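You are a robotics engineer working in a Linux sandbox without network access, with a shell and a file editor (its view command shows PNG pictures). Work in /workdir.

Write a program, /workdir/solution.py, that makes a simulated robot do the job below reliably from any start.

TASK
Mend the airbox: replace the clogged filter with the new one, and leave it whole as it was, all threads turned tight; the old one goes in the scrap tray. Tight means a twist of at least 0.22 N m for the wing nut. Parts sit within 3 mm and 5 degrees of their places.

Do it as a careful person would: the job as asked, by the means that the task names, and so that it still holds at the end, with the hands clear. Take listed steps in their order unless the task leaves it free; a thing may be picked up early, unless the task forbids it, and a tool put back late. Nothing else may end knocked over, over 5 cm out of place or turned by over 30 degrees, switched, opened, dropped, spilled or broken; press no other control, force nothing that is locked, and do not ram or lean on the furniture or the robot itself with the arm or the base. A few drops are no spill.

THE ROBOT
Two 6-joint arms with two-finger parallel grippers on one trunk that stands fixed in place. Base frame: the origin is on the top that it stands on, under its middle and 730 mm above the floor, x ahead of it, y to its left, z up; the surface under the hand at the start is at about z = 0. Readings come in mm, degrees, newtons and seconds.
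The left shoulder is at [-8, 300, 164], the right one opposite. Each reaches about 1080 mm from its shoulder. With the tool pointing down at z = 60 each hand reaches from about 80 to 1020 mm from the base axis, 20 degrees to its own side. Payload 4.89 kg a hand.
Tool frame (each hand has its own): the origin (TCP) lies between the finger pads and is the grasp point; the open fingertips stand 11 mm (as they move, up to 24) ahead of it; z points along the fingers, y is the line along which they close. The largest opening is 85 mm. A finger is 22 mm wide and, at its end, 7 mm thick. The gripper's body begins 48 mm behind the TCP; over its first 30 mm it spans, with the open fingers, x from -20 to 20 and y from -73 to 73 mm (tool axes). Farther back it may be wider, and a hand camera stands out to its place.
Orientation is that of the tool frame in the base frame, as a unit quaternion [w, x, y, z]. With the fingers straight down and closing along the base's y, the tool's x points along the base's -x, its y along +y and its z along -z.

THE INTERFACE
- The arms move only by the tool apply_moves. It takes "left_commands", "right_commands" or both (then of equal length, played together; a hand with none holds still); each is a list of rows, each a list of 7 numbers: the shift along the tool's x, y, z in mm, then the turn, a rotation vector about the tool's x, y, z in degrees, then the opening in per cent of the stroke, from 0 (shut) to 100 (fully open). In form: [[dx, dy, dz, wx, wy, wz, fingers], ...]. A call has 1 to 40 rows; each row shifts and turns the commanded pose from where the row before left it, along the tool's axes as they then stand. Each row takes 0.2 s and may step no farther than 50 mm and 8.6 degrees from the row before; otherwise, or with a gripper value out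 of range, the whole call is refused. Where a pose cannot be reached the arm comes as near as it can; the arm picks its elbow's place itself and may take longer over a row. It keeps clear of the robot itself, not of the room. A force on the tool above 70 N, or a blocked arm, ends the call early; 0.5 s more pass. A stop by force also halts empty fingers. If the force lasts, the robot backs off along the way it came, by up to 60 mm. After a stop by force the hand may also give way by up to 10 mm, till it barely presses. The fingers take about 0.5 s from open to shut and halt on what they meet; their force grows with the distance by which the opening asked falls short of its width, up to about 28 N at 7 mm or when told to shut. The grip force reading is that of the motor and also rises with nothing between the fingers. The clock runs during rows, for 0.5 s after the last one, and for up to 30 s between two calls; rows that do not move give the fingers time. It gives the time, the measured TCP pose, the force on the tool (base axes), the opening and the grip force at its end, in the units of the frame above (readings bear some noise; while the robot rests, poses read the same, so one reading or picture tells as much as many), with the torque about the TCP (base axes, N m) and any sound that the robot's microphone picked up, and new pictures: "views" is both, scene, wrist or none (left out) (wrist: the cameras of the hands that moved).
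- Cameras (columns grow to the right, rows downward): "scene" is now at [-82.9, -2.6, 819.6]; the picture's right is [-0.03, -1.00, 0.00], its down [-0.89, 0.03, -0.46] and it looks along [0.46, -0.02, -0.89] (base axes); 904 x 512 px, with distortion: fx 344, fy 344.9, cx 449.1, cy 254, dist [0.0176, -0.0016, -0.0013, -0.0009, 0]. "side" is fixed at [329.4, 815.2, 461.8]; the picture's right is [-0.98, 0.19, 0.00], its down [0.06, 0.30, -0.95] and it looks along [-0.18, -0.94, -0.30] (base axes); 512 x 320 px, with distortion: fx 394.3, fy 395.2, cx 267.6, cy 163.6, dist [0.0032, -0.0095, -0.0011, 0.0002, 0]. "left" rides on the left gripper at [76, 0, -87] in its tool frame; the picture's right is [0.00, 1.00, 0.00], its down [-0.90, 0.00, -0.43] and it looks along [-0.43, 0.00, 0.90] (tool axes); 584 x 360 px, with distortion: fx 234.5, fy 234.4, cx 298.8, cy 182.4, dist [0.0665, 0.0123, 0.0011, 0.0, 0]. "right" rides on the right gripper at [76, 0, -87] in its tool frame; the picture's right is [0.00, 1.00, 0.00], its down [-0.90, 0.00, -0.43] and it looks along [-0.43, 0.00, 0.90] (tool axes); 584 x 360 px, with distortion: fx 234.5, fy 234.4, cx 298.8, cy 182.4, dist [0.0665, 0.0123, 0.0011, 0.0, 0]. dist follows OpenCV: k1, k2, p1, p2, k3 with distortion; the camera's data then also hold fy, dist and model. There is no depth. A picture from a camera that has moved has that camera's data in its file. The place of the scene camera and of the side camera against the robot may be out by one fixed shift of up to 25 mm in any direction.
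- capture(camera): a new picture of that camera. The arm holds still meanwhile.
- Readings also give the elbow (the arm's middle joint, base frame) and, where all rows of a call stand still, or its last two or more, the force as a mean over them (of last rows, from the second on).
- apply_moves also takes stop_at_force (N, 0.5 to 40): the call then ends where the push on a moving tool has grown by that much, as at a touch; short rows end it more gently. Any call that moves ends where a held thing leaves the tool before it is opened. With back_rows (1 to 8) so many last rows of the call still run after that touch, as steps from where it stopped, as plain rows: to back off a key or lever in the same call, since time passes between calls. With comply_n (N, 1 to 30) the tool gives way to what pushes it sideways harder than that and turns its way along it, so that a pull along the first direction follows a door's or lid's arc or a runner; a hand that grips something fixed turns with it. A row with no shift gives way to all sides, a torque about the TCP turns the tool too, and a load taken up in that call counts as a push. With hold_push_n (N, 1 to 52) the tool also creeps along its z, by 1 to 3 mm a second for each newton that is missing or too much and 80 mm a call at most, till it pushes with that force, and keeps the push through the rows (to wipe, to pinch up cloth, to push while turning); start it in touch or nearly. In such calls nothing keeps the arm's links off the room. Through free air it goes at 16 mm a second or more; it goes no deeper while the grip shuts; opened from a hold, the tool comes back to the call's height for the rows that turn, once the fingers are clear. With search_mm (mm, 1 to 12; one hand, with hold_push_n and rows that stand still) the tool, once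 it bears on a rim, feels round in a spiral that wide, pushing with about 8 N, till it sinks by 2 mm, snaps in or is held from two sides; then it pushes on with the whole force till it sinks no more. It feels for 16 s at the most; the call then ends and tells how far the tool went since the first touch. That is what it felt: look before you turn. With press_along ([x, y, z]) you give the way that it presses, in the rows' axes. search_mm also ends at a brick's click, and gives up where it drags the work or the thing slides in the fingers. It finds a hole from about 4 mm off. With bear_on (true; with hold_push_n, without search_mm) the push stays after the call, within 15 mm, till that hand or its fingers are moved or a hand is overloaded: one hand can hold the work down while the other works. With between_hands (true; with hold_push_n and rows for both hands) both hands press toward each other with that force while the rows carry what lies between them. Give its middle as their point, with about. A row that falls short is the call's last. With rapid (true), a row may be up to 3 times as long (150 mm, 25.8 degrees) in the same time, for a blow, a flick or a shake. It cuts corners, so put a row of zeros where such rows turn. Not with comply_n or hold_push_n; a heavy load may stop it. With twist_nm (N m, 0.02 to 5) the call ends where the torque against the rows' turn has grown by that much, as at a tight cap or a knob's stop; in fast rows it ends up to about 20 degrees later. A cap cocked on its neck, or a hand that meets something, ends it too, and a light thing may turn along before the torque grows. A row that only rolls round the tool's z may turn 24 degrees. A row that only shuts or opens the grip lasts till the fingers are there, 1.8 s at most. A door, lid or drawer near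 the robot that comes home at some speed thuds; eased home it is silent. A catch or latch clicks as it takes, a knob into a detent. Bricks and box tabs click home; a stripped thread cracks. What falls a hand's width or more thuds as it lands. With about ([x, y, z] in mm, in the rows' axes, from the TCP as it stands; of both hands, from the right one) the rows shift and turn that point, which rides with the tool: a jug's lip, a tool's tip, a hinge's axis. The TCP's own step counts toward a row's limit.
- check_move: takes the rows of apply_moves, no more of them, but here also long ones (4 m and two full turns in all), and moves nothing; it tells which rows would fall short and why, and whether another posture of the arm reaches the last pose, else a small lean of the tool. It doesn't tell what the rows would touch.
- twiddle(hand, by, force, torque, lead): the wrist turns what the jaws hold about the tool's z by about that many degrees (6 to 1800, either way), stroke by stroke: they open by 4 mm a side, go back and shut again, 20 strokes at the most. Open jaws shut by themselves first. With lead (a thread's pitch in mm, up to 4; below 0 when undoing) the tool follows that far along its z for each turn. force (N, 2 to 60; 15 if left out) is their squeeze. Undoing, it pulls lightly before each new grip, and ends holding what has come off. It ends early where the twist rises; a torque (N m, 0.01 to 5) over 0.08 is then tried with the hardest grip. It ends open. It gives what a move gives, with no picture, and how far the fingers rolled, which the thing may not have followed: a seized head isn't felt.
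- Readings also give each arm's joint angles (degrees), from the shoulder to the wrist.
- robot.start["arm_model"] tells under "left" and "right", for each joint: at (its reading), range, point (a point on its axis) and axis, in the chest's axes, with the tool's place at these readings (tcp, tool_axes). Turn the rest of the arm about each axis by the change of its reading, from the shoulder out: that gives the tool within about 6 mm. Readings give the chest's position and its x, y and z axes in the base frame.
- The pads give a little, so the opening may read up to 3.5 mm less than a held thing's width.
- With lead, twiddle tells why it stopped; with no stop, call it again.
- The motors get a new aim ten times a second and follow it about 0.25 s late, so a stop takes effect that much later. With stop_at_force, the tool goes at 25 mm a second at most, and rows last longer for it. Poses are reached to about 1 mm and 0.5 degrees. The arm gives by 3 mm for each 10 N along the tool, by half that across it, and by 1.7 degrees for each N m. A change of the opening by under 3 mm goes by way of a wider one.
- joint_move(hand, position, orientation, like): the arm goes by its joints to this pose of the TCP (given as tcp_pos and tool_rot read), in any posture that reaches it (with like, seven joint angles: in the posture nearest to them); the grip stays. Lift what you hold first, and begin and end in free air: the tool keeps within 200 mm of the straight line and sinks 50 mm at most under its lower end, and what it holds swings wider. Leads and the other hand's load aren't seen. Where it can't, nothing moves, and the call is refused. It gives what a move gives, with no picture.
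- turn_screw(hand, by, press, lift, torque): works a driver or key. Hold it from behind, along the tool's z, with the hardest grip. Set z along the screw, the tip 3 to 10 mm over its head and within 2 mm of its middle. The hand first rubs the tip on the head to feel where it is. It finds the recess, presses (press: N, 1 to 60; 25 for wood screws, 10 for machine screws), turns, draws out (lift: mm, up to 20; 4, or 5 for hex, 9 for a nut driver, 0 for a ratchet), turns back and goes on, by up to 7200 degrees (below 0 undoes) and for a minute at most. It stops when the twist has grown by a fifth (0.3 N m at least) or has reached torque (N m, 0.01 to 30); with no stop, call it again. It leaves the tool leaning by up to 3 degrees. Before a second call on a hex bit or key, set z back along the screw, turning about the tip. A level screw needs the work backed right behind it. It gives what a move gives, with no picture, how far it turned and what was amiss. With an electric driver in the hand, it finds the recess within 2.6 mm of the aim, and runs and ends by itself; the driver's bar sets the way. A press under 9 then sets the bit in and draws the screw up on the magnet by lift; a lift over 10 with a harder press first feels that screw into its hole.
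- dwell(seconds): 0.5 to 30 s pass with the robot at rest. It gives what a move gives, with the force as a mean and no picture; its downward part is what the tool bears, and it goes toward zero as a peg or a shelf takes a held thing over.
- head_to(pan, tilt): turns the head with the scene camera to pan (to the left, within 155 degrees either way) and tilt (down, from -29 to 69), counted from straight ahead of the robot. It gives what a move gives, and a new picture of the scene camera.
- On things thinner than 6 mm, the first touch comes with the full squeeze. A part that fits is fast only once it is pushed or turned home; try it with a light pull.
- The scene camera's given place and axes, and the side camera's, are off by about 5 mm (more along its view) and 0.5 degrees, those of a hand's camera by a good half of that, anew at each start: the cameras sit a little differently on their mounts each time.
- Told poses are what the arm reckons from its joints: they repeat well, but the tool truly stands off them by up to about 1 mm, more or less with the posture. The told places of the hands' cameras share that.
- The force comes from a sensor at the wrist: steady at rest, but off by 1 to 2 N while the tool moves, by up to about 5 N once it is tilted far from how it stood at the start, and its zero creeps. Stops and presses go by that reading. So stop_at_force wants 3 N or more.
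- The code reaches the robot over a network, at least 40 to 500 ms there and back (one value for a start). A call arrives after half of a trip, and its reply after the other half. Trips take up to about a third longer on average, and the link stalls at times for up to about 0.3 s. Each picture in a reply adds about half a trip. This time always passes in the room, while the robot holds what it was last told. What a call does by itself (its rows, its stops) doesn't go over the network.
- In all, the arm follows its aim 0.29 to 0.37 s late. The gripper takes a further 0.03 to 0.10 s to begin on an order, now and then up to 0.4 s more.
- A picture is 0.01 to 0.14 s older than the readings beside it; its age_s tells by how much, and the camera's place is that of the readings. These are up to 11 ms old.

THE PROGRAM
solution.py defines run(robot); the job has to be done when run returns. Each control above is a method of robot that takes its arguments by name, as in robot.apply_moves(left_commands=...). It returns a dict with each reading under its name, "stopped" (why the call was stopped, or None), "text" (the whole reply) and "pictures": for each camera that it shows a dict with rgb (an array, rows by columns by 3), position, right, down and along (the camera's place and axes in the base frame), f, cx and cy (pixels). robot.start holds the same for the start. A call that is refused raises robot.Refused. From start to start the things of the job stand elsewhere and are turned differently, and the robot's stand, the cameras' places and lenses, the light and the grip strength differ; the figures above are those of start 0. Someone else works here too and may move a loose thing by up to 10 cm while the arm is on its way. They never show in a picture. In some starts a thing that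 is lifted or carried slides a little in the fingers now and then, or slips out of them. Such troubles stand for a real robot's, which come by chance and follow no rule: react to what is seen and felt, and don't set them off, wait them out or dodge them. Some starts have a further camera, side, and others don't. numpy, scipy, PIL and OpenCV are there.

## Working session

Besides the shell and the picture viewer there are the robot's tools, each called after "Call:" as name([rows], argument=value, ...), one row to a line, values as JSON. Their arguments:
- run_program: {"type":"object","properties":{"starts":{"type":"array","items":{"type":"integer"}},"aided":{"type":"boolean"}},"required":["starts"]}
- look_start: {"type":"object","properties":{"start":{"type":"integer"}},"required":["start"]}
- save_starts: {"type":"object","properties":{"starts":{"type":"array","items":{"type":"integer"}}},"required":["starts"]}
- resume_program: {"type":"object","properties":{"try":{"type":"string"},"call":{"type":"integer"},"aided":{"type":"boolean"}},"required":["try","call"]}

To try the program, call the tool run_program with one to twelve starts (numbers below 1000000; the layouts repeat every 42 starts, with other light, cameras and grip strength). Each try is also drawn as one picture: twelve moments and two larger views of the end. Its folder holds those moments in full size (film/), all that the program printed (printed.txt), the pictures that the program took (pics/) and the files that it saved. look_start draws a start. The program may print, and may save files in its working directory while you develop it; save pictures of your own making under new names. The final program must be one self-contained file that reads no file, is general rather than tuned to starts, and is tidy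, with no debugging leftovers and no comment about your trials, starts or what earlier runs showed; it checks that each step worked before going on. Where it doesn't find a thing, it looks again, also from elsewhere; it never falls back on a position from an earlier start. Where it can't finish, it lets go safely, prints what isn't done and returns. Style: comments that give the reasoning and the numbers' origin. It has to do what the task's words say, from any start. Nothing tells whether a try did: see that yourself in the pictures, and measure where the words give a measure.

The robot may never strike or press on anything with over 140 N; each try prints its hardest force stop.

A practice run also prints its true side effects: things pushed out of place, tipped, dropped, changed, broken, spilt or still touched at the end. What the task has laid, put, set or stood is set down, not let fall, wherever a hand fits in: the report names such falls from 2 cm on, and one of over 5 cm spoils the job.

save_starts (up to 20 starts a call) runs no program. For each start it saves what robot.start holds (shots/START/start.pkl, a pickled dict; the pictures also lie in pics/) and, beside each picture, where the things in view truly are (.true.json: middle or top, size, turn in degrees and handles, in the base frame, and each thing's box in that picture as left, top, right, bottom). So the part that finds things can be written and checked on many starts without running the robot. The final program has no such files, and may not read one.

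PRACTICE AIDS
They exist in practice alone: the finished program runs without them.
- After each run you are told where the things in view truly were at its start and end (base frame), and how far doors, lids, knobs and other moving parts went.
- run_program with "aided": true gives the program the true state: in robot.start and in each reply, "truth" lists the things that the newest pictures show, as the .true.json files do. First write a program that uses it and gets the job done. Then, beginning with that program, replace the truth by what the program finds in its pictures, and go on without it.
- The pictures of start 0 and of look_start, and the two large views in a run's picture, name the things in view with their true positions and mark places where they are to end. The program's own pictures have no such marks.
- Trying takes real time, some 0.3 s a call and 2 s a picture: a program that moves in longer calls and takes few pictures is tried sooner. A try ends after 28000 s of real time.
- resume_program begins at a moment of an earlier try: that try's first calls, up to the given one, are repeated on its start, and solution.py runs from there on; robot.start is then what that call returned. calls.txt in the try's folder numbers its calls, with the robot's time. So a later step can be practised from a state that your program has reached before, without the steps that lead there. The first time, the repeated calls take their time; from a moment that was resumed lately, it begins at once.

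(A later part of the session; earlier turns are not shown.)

View /workdir/v/a.png

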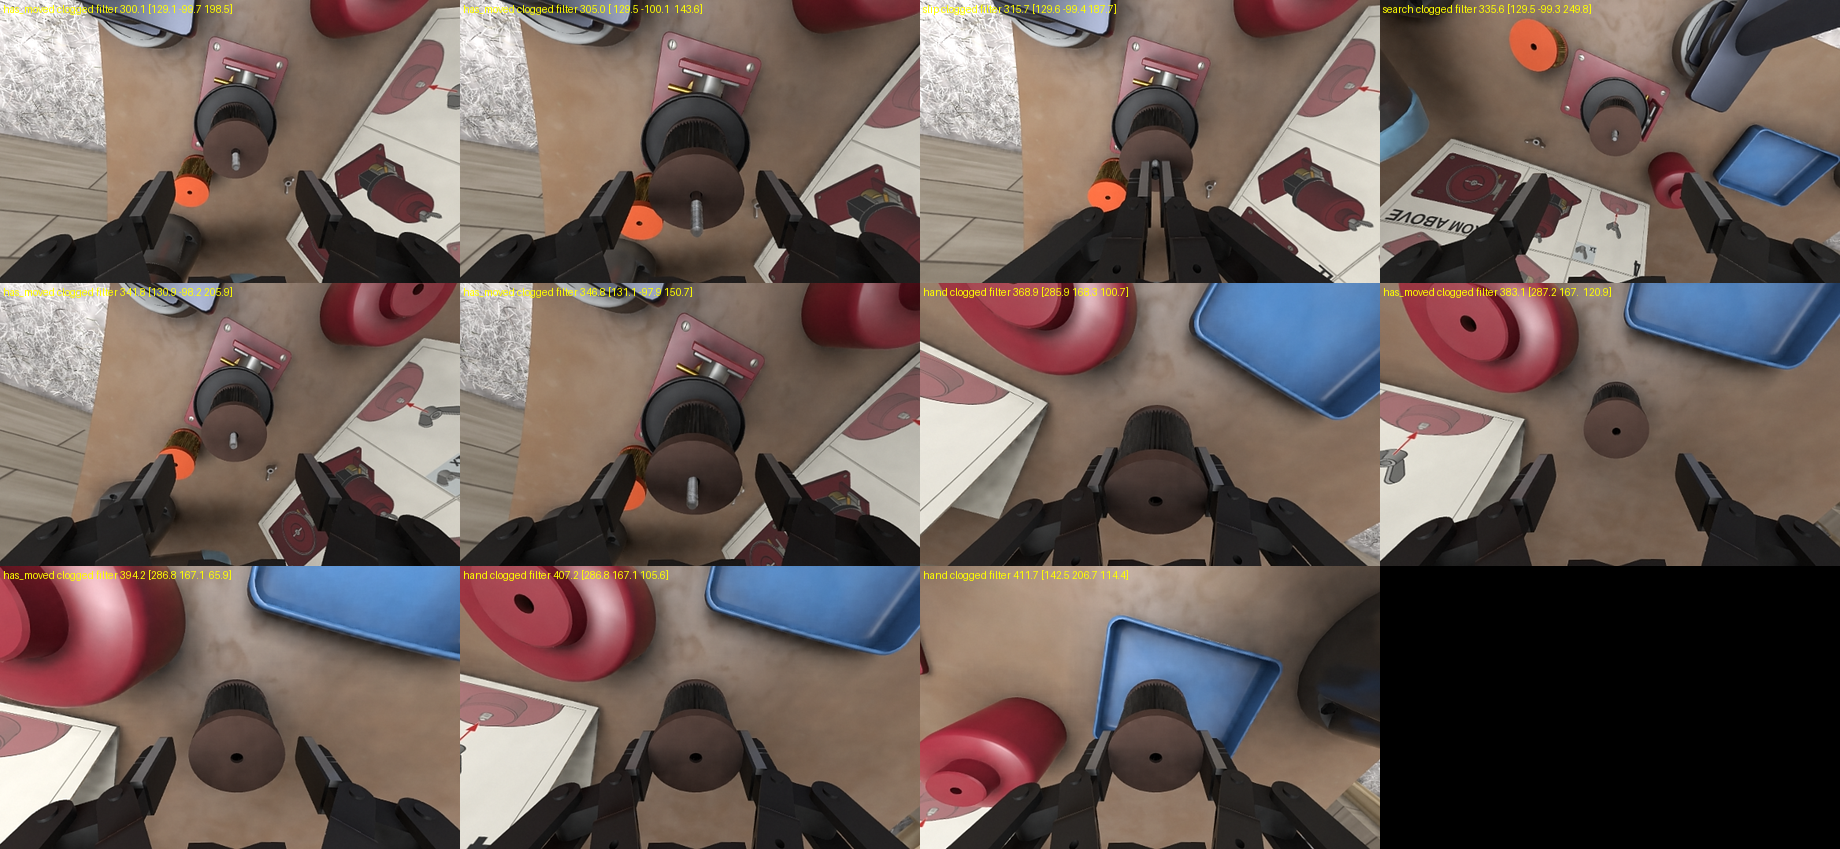

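```bash
cd /workdir; ls; wc -l src/*.py truth_eyes.py
```

```text
aided.py
build.py
build0.py
cams.py
crop.py
devlib.py
e1.py
e2.py
e3.py
e4.py
e5.py
e6.py
e7.py
e8.py
e9.py
lg.py
mont.py
ortho.py
out.txt
pics
runs
sh.py
shots
solution.py
src
start0
t1.py
tbl.py
truth_eyes.py
v
x1.py
   39 src/a_head.py
  204 src/b_geom.py
  214 src/c_arm.py
   47 src/d_parts.py
  443 src/f_job.py
   57 truth_eyes.py
 1004 total
```

```bash
cd /workdir; cat src/a_head.py src/b_geom.py
```

```text
"""Change the airbox filter.

The arm on the scrap tray's side does the work; the other one folds out of its way.
Order: wing nut off, cover off, clogged filter into the tray, new filter on, cover on,
wing nut on and tight. Lengths are in mm, angles in degrees, forces in N, all in the
base frame, whose z = 0 is the table top.
"""
import math
from collections import namedtuple
from itertools import product

import cv2
import numpy as np
from scipy import ndimage
from scipy.optimize import least_squares
from scipy.spatial.transform import Rotation

UP = np.array([0.0, 0.0, 1.0])

# The parts' measured sizes.
SEAT_Z = 78.0                      # floor of the dish on which filter and cover stand
STUD_TOP = 169.0                   # the M6 stud through them, pitch 1 mm
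COVER_R, COVER_H = 43.0, 86.0
BOSS_R, BOSS_H = 19.0, 14.0        # the knob on the cover: the cover itself is too wide to grip
FILTER_R, FILTER_H = 27.5, 66.0
NUT_R, NUT_H, HUB_H = 19.0, 19.0, 10.0
TRAY_SIZE, TRAY_FLOOR = (160.0, 130.0, 30.0), 4.0
LEAFLET_SIZE, LEAFLET_RUN = (420.0, 193.0, 265.0), 135.0     # its page slopes back by the run
COVER_TOP = SEAT_Z + COVER_H


class Trouble(Exception):
    """A step failed."""


class Slipped(Trouble):
    """The held part left the fingers."""


# ---------------------------------------------------------------------------- geometry

Pose = namedtuple("Pose", "p R")   # a place, and axes as the columns of R


def unit(v):
    return v / np.linalg.norm(v)


def wrap(angle, period=360.0):
    return (angle + period / 2) % period - period / 2


def level(heading):
    """The horizontal unit vector with this heading."""
    return np.array([math.cos(math.radians(heading)), math.sin(math.radians(heading)), 0.0])


def heading_of(v):
    return math.degrees(math.atan2(v[1], v[0]))


def turn(axis, angle):
    return Rotation.from_rotvec(np.asarray(axis, float) * angle, degrees=True).as_matrix()


def angle_between(R, S):
    return math.degrees(math.acos(np.clip((np.sum(R * S) - 1) / 2, -1, 1)))


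def eased(count):
    """Steps from 0 (left out) to 1, half as long at the ends and half again as long midway."""
    t = np.arange(1, count + 1) / max(count, 1)
    return t - 0.5 * np.sin(2 * np.pi * t) / (2 * np.pi)


def at_height(xy, z):
    return np.array([xy[0], xy[1], z], float)


def apart(a, b):
    """Distance as seen from above."""
    return math.hypot(a[0] - b[0], a[1] - b[1])


def pointing_down(yaw, lean=0.0):
    """Tool axes with the camera's side facing `yaw` and the wrist leant that way by `lean`."""
    x = level(yaw)
    R = np.column_stack([x, np.cross(-UP, x), -UP])
    return turn(R[:, 1], -lean) @ R


def compose(a, b):
    return Pose(a.p + a.R @ b.p, a.R @ b.R)


def inverse(pose):
    return Pose(-pose.p @ pose.R, pose.R.T)


def upright(xy, z=0.0, yaw=0.0):
    return Pose(at_height(xy, z), turn(UP, yaw))


def tilt_of(pose):
    """The angle between its z axis and the vertical."""
    return math.degrees(math.acos(np.clip(pose.R[2, 2], -1, 1)))


def raised(pose, dz):
    return Pose(pose.p + dz * UP, pose.R)


def backed_off(pose, distance):
    return Pose(pose.p - distance * pose.R[:, 2], pose.R)


# Obstacles are functions that give the distance of each of some points.

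def beyond(excess):
    """Distance from a solid, given how far each point lies outside each pair of its faces."""
    return np.linalg.norm(np.maximum(excess, 0), axis=0) + np.minimum(np.max(excess, axis=0), 0)


def drum(foot, radius, height):
    def distance(P):
        x, y, z = ((P - foot.p) @ foot.R).T
        return beyond([np.hypot(x, y) - radius, np.abs(z - height / 2) - height / 2])
    return distance


def box(foot, size):
    half = np.array(size) / 2
    return lambda P: beyond((np.abs((P - foot.p) @ foot.R - half * UP) - half).T)


def lectern(foot):
    """The leaflet: a box cut off along its sloping page, which faces its -y."""
    whole, normal = box(foot, LEAFLET_SIZE), unit(np.array([0, -LEAFLET_SIZE[2], LEAFLET_RUN]))
    return lambda P: np.maximum(whole(P), ((P - foot.p) @ foot.R + [0, LEAFLET_SIZE[1] / 2, 0]) @ normal)


def balls(chain):
    return lambda P: (np.linalg.norm(P[:, None] - chain[:, :3], axis=2) - chain[:, 3]).min(axis=1)


def rod(a, b, radius):
    """A capsule as a chain of balls (rows of x, y, z, radius)."""
    count = 2 + int(np.linalg.norm(np.subtract(b, a)) / (0.7 * radius))
    return np.column_stack([np.linspace(a, b, count), np.full(count, radius)])


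# The robot's links, from robot.start["arm_model"]; both arms are alike but mirrored.
MIRROR = {"left": -1.0, "right": 1.0}
SHOULDER = {side: np.array([60.0, -420.0 * m, 164.0]) for side, m in MIRROR.items()}
UPPER_ARM, FOREARM, WRIST_LINK, WRIST_TO_TCP = 425.0, 392.0, 100.0, 242.0
UPPER_ARM_OFFSET, FOREARM_OFFSET, TOOL_OFFSET = 138.0, 7.0, 134.0   # inward of the base axis
ROLL_LIMIT = 171.0                 # the last joint's 175, less a margin
# The head's mast: foot, bracket, pole and head, a little larger than they look.
MAST = np.vstack([rod([0, 0, 0], [0, 0, 50], 55), rod([-70, 0, 105], [45, 0, 105], 32),
                  rod([0, 0, 100], [-160, 0, 720], 28), [[-140, 0, 810, 110]]])

Posture = namedtuple("Posture", "heading inward elbow knuckle wrist roll")


def fingertip(width):
    """How far the tips lead the TCP: 57 mm links swing them from 11 (open) to 24 mm (shut)."""
    return 24.0 - 57.15 + math.sqrt(57.15 ** 2 - (width / 2 - 6.0) ** 2)


def wrist_frame(side, p, axis):
    """The arm's heading, its inward normal and the wrist link's direction for a tool axis."""
    m = MIRROR[side]
    reach = p - WRIST_TO_TCP * axis - SHOULDER[side]
    swing = math.asin(TOOL_OFFSET / max(math.hypot(reach[0], reach[1]), TOOL_OFFSET))
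    heading = heading_of(reach) - m * math.degrees(swing)
    inward = level(heading + 90.0 * m)
    return heading, inward, m * np.cross(axis, inward)


def posture(side, pose):
    """Where the joints are for a tool pose (elbow up, as the arms start); None if out of reach."""
    axis, shoulder = pose.R[:, 2], SHOULDER[side]
    wrist = pose.p - WRIST_TO_TCP * axis
    heading, inward, link = wrist_frame(side, pose.p, axis)
    if apart(wrist, shoulder) < TOOL_OFFSET + 20 or np.linalg.norm(link) < 0.4:
        return None                # next to the base axis' or the wrist's singularity
    link = unit(link)
    knuckle = wrist - WRIST_LINK * link
    out, up = (knuckle - shoulder) @ level(heading), knuckle[2] - shoulder[2]
    span = math.hypot(out, up)
    if not 135.0 < span < 808.0:   # the elbow stays 3 degrees off folded and 17 off straight
        return None
    lift = math.atan2(out, up) - math.acos((UPPER_ARM ** 2 + span ** 2 - FOREARM ** 2) / (2 * UPPER_ARM * span))
    elbow = shoulder + UPPER_ARM * (math.sin(lift) * level(heading) + math.cos(lift) * UP)
    x = pose.R[:, 0]
    roll = math.degrees(math.atan2(np.cross(link, x) @ axis, -link @ x))
    return Posture(heading, inward, elbow, knuckle, wrist, roll)


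def rolled_to(side, p, axis, roll):
    """The pose with this tool axis in which the last joint stands at `roll`."""
    x = turn(-axis, roll) @ -unit(wrist_frame(side, p, axis)[2])
    return Pose(p, np.column_stack([x, np.cross(axis, x), axis]))


def base_balls(side, joints):
    """The arm from its foot to the elbow; the radii are those of its housings."""
    shoulder, n = SHOULDER[side], joints.inward
    return np.vstack([rod(at_height(shoulder, 0), shoulder + 10 * UP, 64), [[*shoulder[:2], 0, 78]],
                      rod(shoulder, shoulder + 150 * n, 64),
                      rod(shoulder + UPPER_ARM_OFFSET * n, joints.elbow + UPPER_ARM_OFFSET * n, 54),
                      rod(joints.elbow + 150 * n, joints.elbow, 64)])


def forearm_balls(joints):
    """The forearm, and the wrist's joints."""
    n = joints.inward
    end = joints.knuckle + (FOREARM_OFFSET - TOOL_OFFSET) * n
    return (rod(joints.elbow + FOREARM_OFFSET * n, end, 45),
            np.vstack([rod(end - 15 * n, joints.knuckle, 45), rod(joints.knuckle, joints.wrist, 45)]))


def hand_balls(width):
    """Wrist, gripper, camera and fingers in the tool frame, at this opening."""
    parts = [rod([0, 0, -WRIST_TO_TCP - 15], [0, 0, -105], 41), rod([50, 0, -115], [84, 0, -100], 29),
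             [[0, 0, -72, 24]]]
    tip = fingertip(width)
    for s in (1, -1):
        y = s * (width / 2 + 4)
        parts += [rod([6, y, tip - 6], [6, y, tip - 35], 6), rod([-6, y, tip - 6], [-6, y, tip - 35], 6),
                  rod([0, y + 8 * s, tip - 42], [0, s * (45 + 0.1 * width), -65], 17)]
    return np.vstack(parts)


def carried(pose, chain):
    """Balls given in the tool frame, in the base frame."""
    return np.column_stack([pose.p + chain[:, :3] @ pose.R.T, chain[:, 3]])


def gap(chain, obstacles):
    return min((obstacle(chain[:, :3]) - chain[:, 3]).min() for obstacle in obstacles)
```

```bash
cd /workdir; cat src/c_arm.py src/d_parts.py
```

```text
# ---------------------------------------------------------------------------- moving an arm

STROKE = 85.0                      # the full opening
CEILING = 450.0                    # at this height the held cover passes over everything on the table
ROOM = 18.0                        # clearance wanted on the way: things are known to about 5 mm
GUARD = 35.0                       # the robot's own guard keeps its links this far apart
ASIDE = [np.zeros(3)] + [size * level(heading) for size in (60, 130) for heading in range(0, 360, 45)]


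class Arm:
    """One arm. The robot adds each row to its commanded pose, so that pose is kept as `aim`."""

    def __init__(self, robot, side):
        self.robot, self.side = robot, side
        self.reply = robot.start
        self.aim = self.pose
        self.opening = min(self.width, STROKE)
        self.load = np.zeros((0, 4))        # what it holds, as balls in the tool frame

    def read(self, name):
        return self.reply[f"{self.side}_{name}"]

    @property
    def pose(self):
        w, x, y, z = self.read("tool_rot")
        return Pose(np.array(self.read("tcp_pos"), float), Rotation.from_quat([x, y, z, w]).as_matrix())

    @property
    def width(self):
        return self.read("grip_width")

    @property
    def force(self):
        return np.array(self.reply.get(f"{self.side}_mean force") or self.read("wrist_force"), float)

    @property
    def twist(self):
        return self.read("moment")[2]

    @property
    def roll(self):
        return -MIRROR[self.side] * self.read("joint angles")[6]

    def commands(self, path):
        percent = min(100.0, 100.0 * self.opening / STROKE)
        rows = [[*(a.R.T @ (b.p - a.p)), *Rotation.from_matrix(a.R.T @ b.R).as_rotvec(degrees=True), percent]
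                for a, b in zip([self.aim, *path], path)]
        return {f"{self.side}_commands": np.round(rows, 4).tolist()}

    def accepts(self, path):
        """Whether the robot's own guard would let the arm through these poses."""
        sample = path[::-math.ceil(len(path) / 40)][::-1]
        return "fall short" not in self.robot.check_move(**self.commands(sample))["text"]

    def follow(self, path, rest=0, **options):
        """Go through the poses, one a row, and rest for some rows. True if nothing stopped it."""
        path = list(path)
        path += [path[-1] if path else self.aim] * rest
        for first in range(0, len(path), 40):
            start, part = self.aim, path[first:first + 40]
            self.reply = self.robot.apply_moves(**self.commands(part), **options)
            self.aim = part[-1]
            stop = self.reply["stopped"] or ("out of reach" if "out of reach" in self.reply["text"] else "")
            if "row's line" in stop:        # the aim was cut back along the straight way
                way = unit(self.aim.p - start.p + 1e-9)
                self.aim = Pose(start.p + way * ((self.pose.p - start.p) @ way), self.aim.R)
            elif stop or "hold_push_n" in options:
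                self.aim = self.pose
            if "left the tool" in stop:
                raise Slipped("it slipped out of the fingers")
            if stop:
                return False
        return True

    def go(self, path, rest=0):
        if not self.follow(path, rest):
            raise Trouble(f"the {self.side} arm did not get to {np.round(path[-1].p)}")

    def line(self, goal, step, spin_step=8.0):
        """Poses on the straight way from the aim to `goal`."""
        start = self.aim
        spin = Rotation.from_matrix(goal.R @ start.R.T).as_rotvec(degrees=True)
        count = math.ceil(max(np.linalg.norm(goal.p - start.p) / step, np.linalg.norm(spin) / spin_step, 1e-6))
        return [Pose(start.p + (goal.p - start.p) * t, turn(spin, t) @ start.R)
                for t in np.arange(1, count + 1) / count]

    def shift(self, goal, step=15.0, rest=0):
        self.go(self.line(goal, step), rest)

    def feel(self, goal, step, force=3.0):
        """Go straight toward `goal` till something is touched. True if it was.

        The stop comes 0.3 s late and the arm gives 3 mm for 10 N, so each mm of `step`
        adds some 5 N to the touch.
        """
        touched = not self.follow(self.line(goal, step), stop_at_force=force)
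        if touched and not self.reply["stopped"]:
            raise Trouble(f"the {self.side} arm cannot reach {np.round(goal.p)}")
        return touched

    def settle(self, goal, within=0.45):
        """Shift to `goal` in free air, and see to it that the tool really gets there."""
        self.shift(goal)
        for _ in range(4):
            if (apart(self.pose.p, goal.p) < within and abs(self.pose.p[2] - goal.p[2]) < 1.0
                    and angle_between(self.pose.R, goal.R) < 0.6):
                return
            # The joints stick within 0.7 mm of their aim: step off and come back.
            self.follow([backed_off(goal, 1.5), goal])

    def set_fingers(self, opening):
        self.opening = opening
        self.follow([], rest=4)             # they take 0.5 s and may start 0.5 s late

    def spin(self, angle, rise=0.0, step=22.5, rest=0, **options):
        """Roll about the vertical, anticlockwise from above, and rise meanwhile."""
        if rise:
            step = min(step, 8.5)           # only a pure roll may take 24 degrees a row
        start, count = self.aim, math.ceil(abs(angle) / step)
        return self.follow([Pose(start.p + rise * t * UP, turn(UP, angle * t) @ start.R)
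                            for t in np.arange(1, count + 1) / count], rest, **options)

    def as_obstacle(self, pose=None):
        pose = pose or self.aim
        joints = posture(self.side, pose)
        chain = np.vstack([base_balls(self.side, joints), *forearm_balls(joints),
                           carried(pose, hand_balls(self.width))])
        return balls(chain + [0, 0, 0, GUARD - ROOM])

    def clearance(self, pose, obstacles, width=None, load=None):
        """The least gap between the arm at `pose` and the obstacles, the table or itself."""
        joints = posture(self.side, pose)
        if joints is None or abs(joints.roll) > ROLL_LIMIT + 2:
            return -1000.0
        width = max(self.opening, self.width) if width is None else width
        hand = carried(pose, np.vstack([hand_balls(width), self.load if load is None else load]))
        base, (forearm, wrist) = base_balls(self.side, joints), forearm_balls(joints)
        bulky = np.vstack([wrist, hand[hand[:, 3] > 20]])     # only fingers and load may near the table
        own = gap(np.vstack([wrist, hand]), [balls(base)]) - (GUARD - ROOM)
        return min(gap(np.vstack([base, forearm, wrist, hand]), obstacles), own,
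                   (bulky[:, 2] - bulky[:, 3]).min() + ROOM)

    def route(self, goal, obstacles, then=()):
        """Up, across and down, as low and as direct as the obstacles allow; None if no way is free.

        The robot is asked whether it would go that way, and on through the poses in `then`.
        """
        start = self.aim
        # A tight start or goal may be as tight on the way, but nothing more.
        room = min(ROOM, self.clearance(start, obstacles) - 2, self.clearance(goal, obstacles) - 2)
        if room < -2 * ROOM:
            return None

        def is_clear(path):
            return all(self.clearance(pose, obstacles) >= room for pose in path)

        def climb(end, height):
            """From one end to the crossing height, after a step aside if something hangs over it."""
            for aside in ASIDE:
                foot, top = Pose(end.p + aside, end.R), Pose(at_height(end.p + aside, max(end.p[2], height)), end.R)
                path = [end] + self.sweep(end, foot) + self.sweep(foot, top)
                if is_clear(path):
                    return path
            return None
        heights = np.arange(min(max(start.p[2], goal.p[2]), CEILING), CEILING + 1, 30.0)
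        climbs, refusals = {}, 0
        for height, via in sorted(product(heights, ASIDE), key=lambda way: way[0] + np.linalg.norm(way[1])):
            if height not in climbs:
                climbs[height] = climb(start, height), climb(goal, height)
            up, down = climbs[height]
            across = self.sweep(up[-1], down[-1], via) if up and down else None
            if across is not None and is_clear(across):
                path = up[1:] + across + down[-2::-1] or [goal]
                if self.accepts(path + list(then)):
                    return path
                refusals += 1
                if refusals == 4:
                    break
        return None

    def sweep(self, first, last, bulge=ASIDE[0]):
        """Poses on the way from one pose to another, which may bulge sideways; eased at both ends.

        The last joint's angle is what is blended, so that it never meets its limit.
        """
        length = np.linalg.norm(last.p - first.p) + np.linalg.norm(bulge)
        if np.allclose(first.R, last.R, atol=1e-6):
            return [Pose(first.p + t * (last.p - first.p) + 4 * t * (1 - t) * bulge, first.R)
                    for t in eased(math.ceil(length / 28.0 - 1e-3))]
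        rolls = posture(self.side, first).roll, posture(self.side, last).roll
        count = math.ceil(length / 28.0 + 1e-3)
        while True:
            path = [rolled_to(self.side, first.p + t * (last.p - first.p) + 4 * t * (1 - t) * bulge,
                              unit(first.R[:, 2] + t * (last.R[:, 2] - first.R[:, 2])),
                              rolls[0] + t * (rolls[1] - rolls[0])) for t in eased(count)]
            worst = max(angle_between(a.R, b.R) for a, b in zip([first, *path], path))
            if worst < 8.4:
                return path
            if count > 80:
                return None
            count = math.ceil(count * worst / 8.3)

    def travel(self, goal, obstacles):
        path = self.route(goal, obstacles)
        if path is None:
            raise Trouble(f"the {self.side} arm has no free way to {np.round(goal.p)}")
        self.go(path)

    def folded(self, heading):
        """Bolt upright, camera inward: nothing then stands out much farther than the shoulder does."""
        p = SHOULDER[self.side] + 100 * level(heading) + TOOL_OFFSET * level(heading + 90 * MIRROR[self.side])
        return rolled_to(self.side, at_height(p, 725.0), -UP, 0.0)




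# ---------------------------------------------------------------------------- the loose parts

PAD = 11.0                         # half a finger's width

# A way to pinch a part: the headings that the hand may have round its axis, the part's
# width there, and how high over its foot the fingertips end.
Pinch = namedtuple("Pinch", "yaws width tip_z")


class Part:
    """Its frame has the origin under its foot, z along its axis and, for the nut, x along the wings."""

    def __init__(self, name, radius, height, seat_z, roof, pinches):
        self.name, self.radius, self.height, self.pinches = name, radius, height, pinches
        self.seat_z = seat_z       # of its foot, in the whole airbox
        self.roof = roof           # how far up inside it the stud meets its hole
        self.pose = None           # where it stands; None while it is held or not found

    def obstacle(self):
        return drum(self.pose, self.radius, self.height)

    def outline(self):
        """Balls that fill it, in its own frame."""
        size = min(9.0, self.height / 2)
        return np.array([[*((self.radius - size + 2) * level(h) + z * UP), size]
                         for h in range(0, 360, 45) for z in np.linspace(size, self.height - size, 3)])


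def pinch_pose(pinch, yaw, lean):
    """The tool in the part's frame. The more it leans, the more it grips with the pads' low corners."""
    R = pointing_down(yaw, lean)
    corner = PAD * min(1.0, abs(lean) / 45.0)
    anchor = (pinch.tip_z + (PAD - corner) * abs(math.sin(math.radians(lean)))) * UP
    return Pose(anchor - math.copysign(corner, lean) * R[:, 0] - fingertip(pinch.width) * R[:, 2], R)


def new_parts():
    """Nut, cover, clogged filter and new filter."""
    hub, wing_tips = Pinch((0, 180), 12.4, 2.5), Pinch((90, 270), 2 * NUT_R, 6.0)
    boss = Pinch(range(0, 360, 45), 2 * BOSS_R, COVER_H - BOSS_H + 2)     # square to its facets
    cap = Pinch(range(0, 360, 15), 2 * FILTER_R, FILTER_H - 20)
    return (Part("wing nut", NUT_R, NUT_H, COVER_TOP, 0.0, [hub, wing_tips]),
            Part("cover", COVER_R, COVER_H, SEAT_Z, 78.0, [boss]),
            Part("clogged filter", FILTER_R, FILTER_H, SEAT_Z, 64.5, [cap]),
            Part("new filter", FILTER_R, FILTER_H, SEAT_Z, 64.5, [cap]))
```

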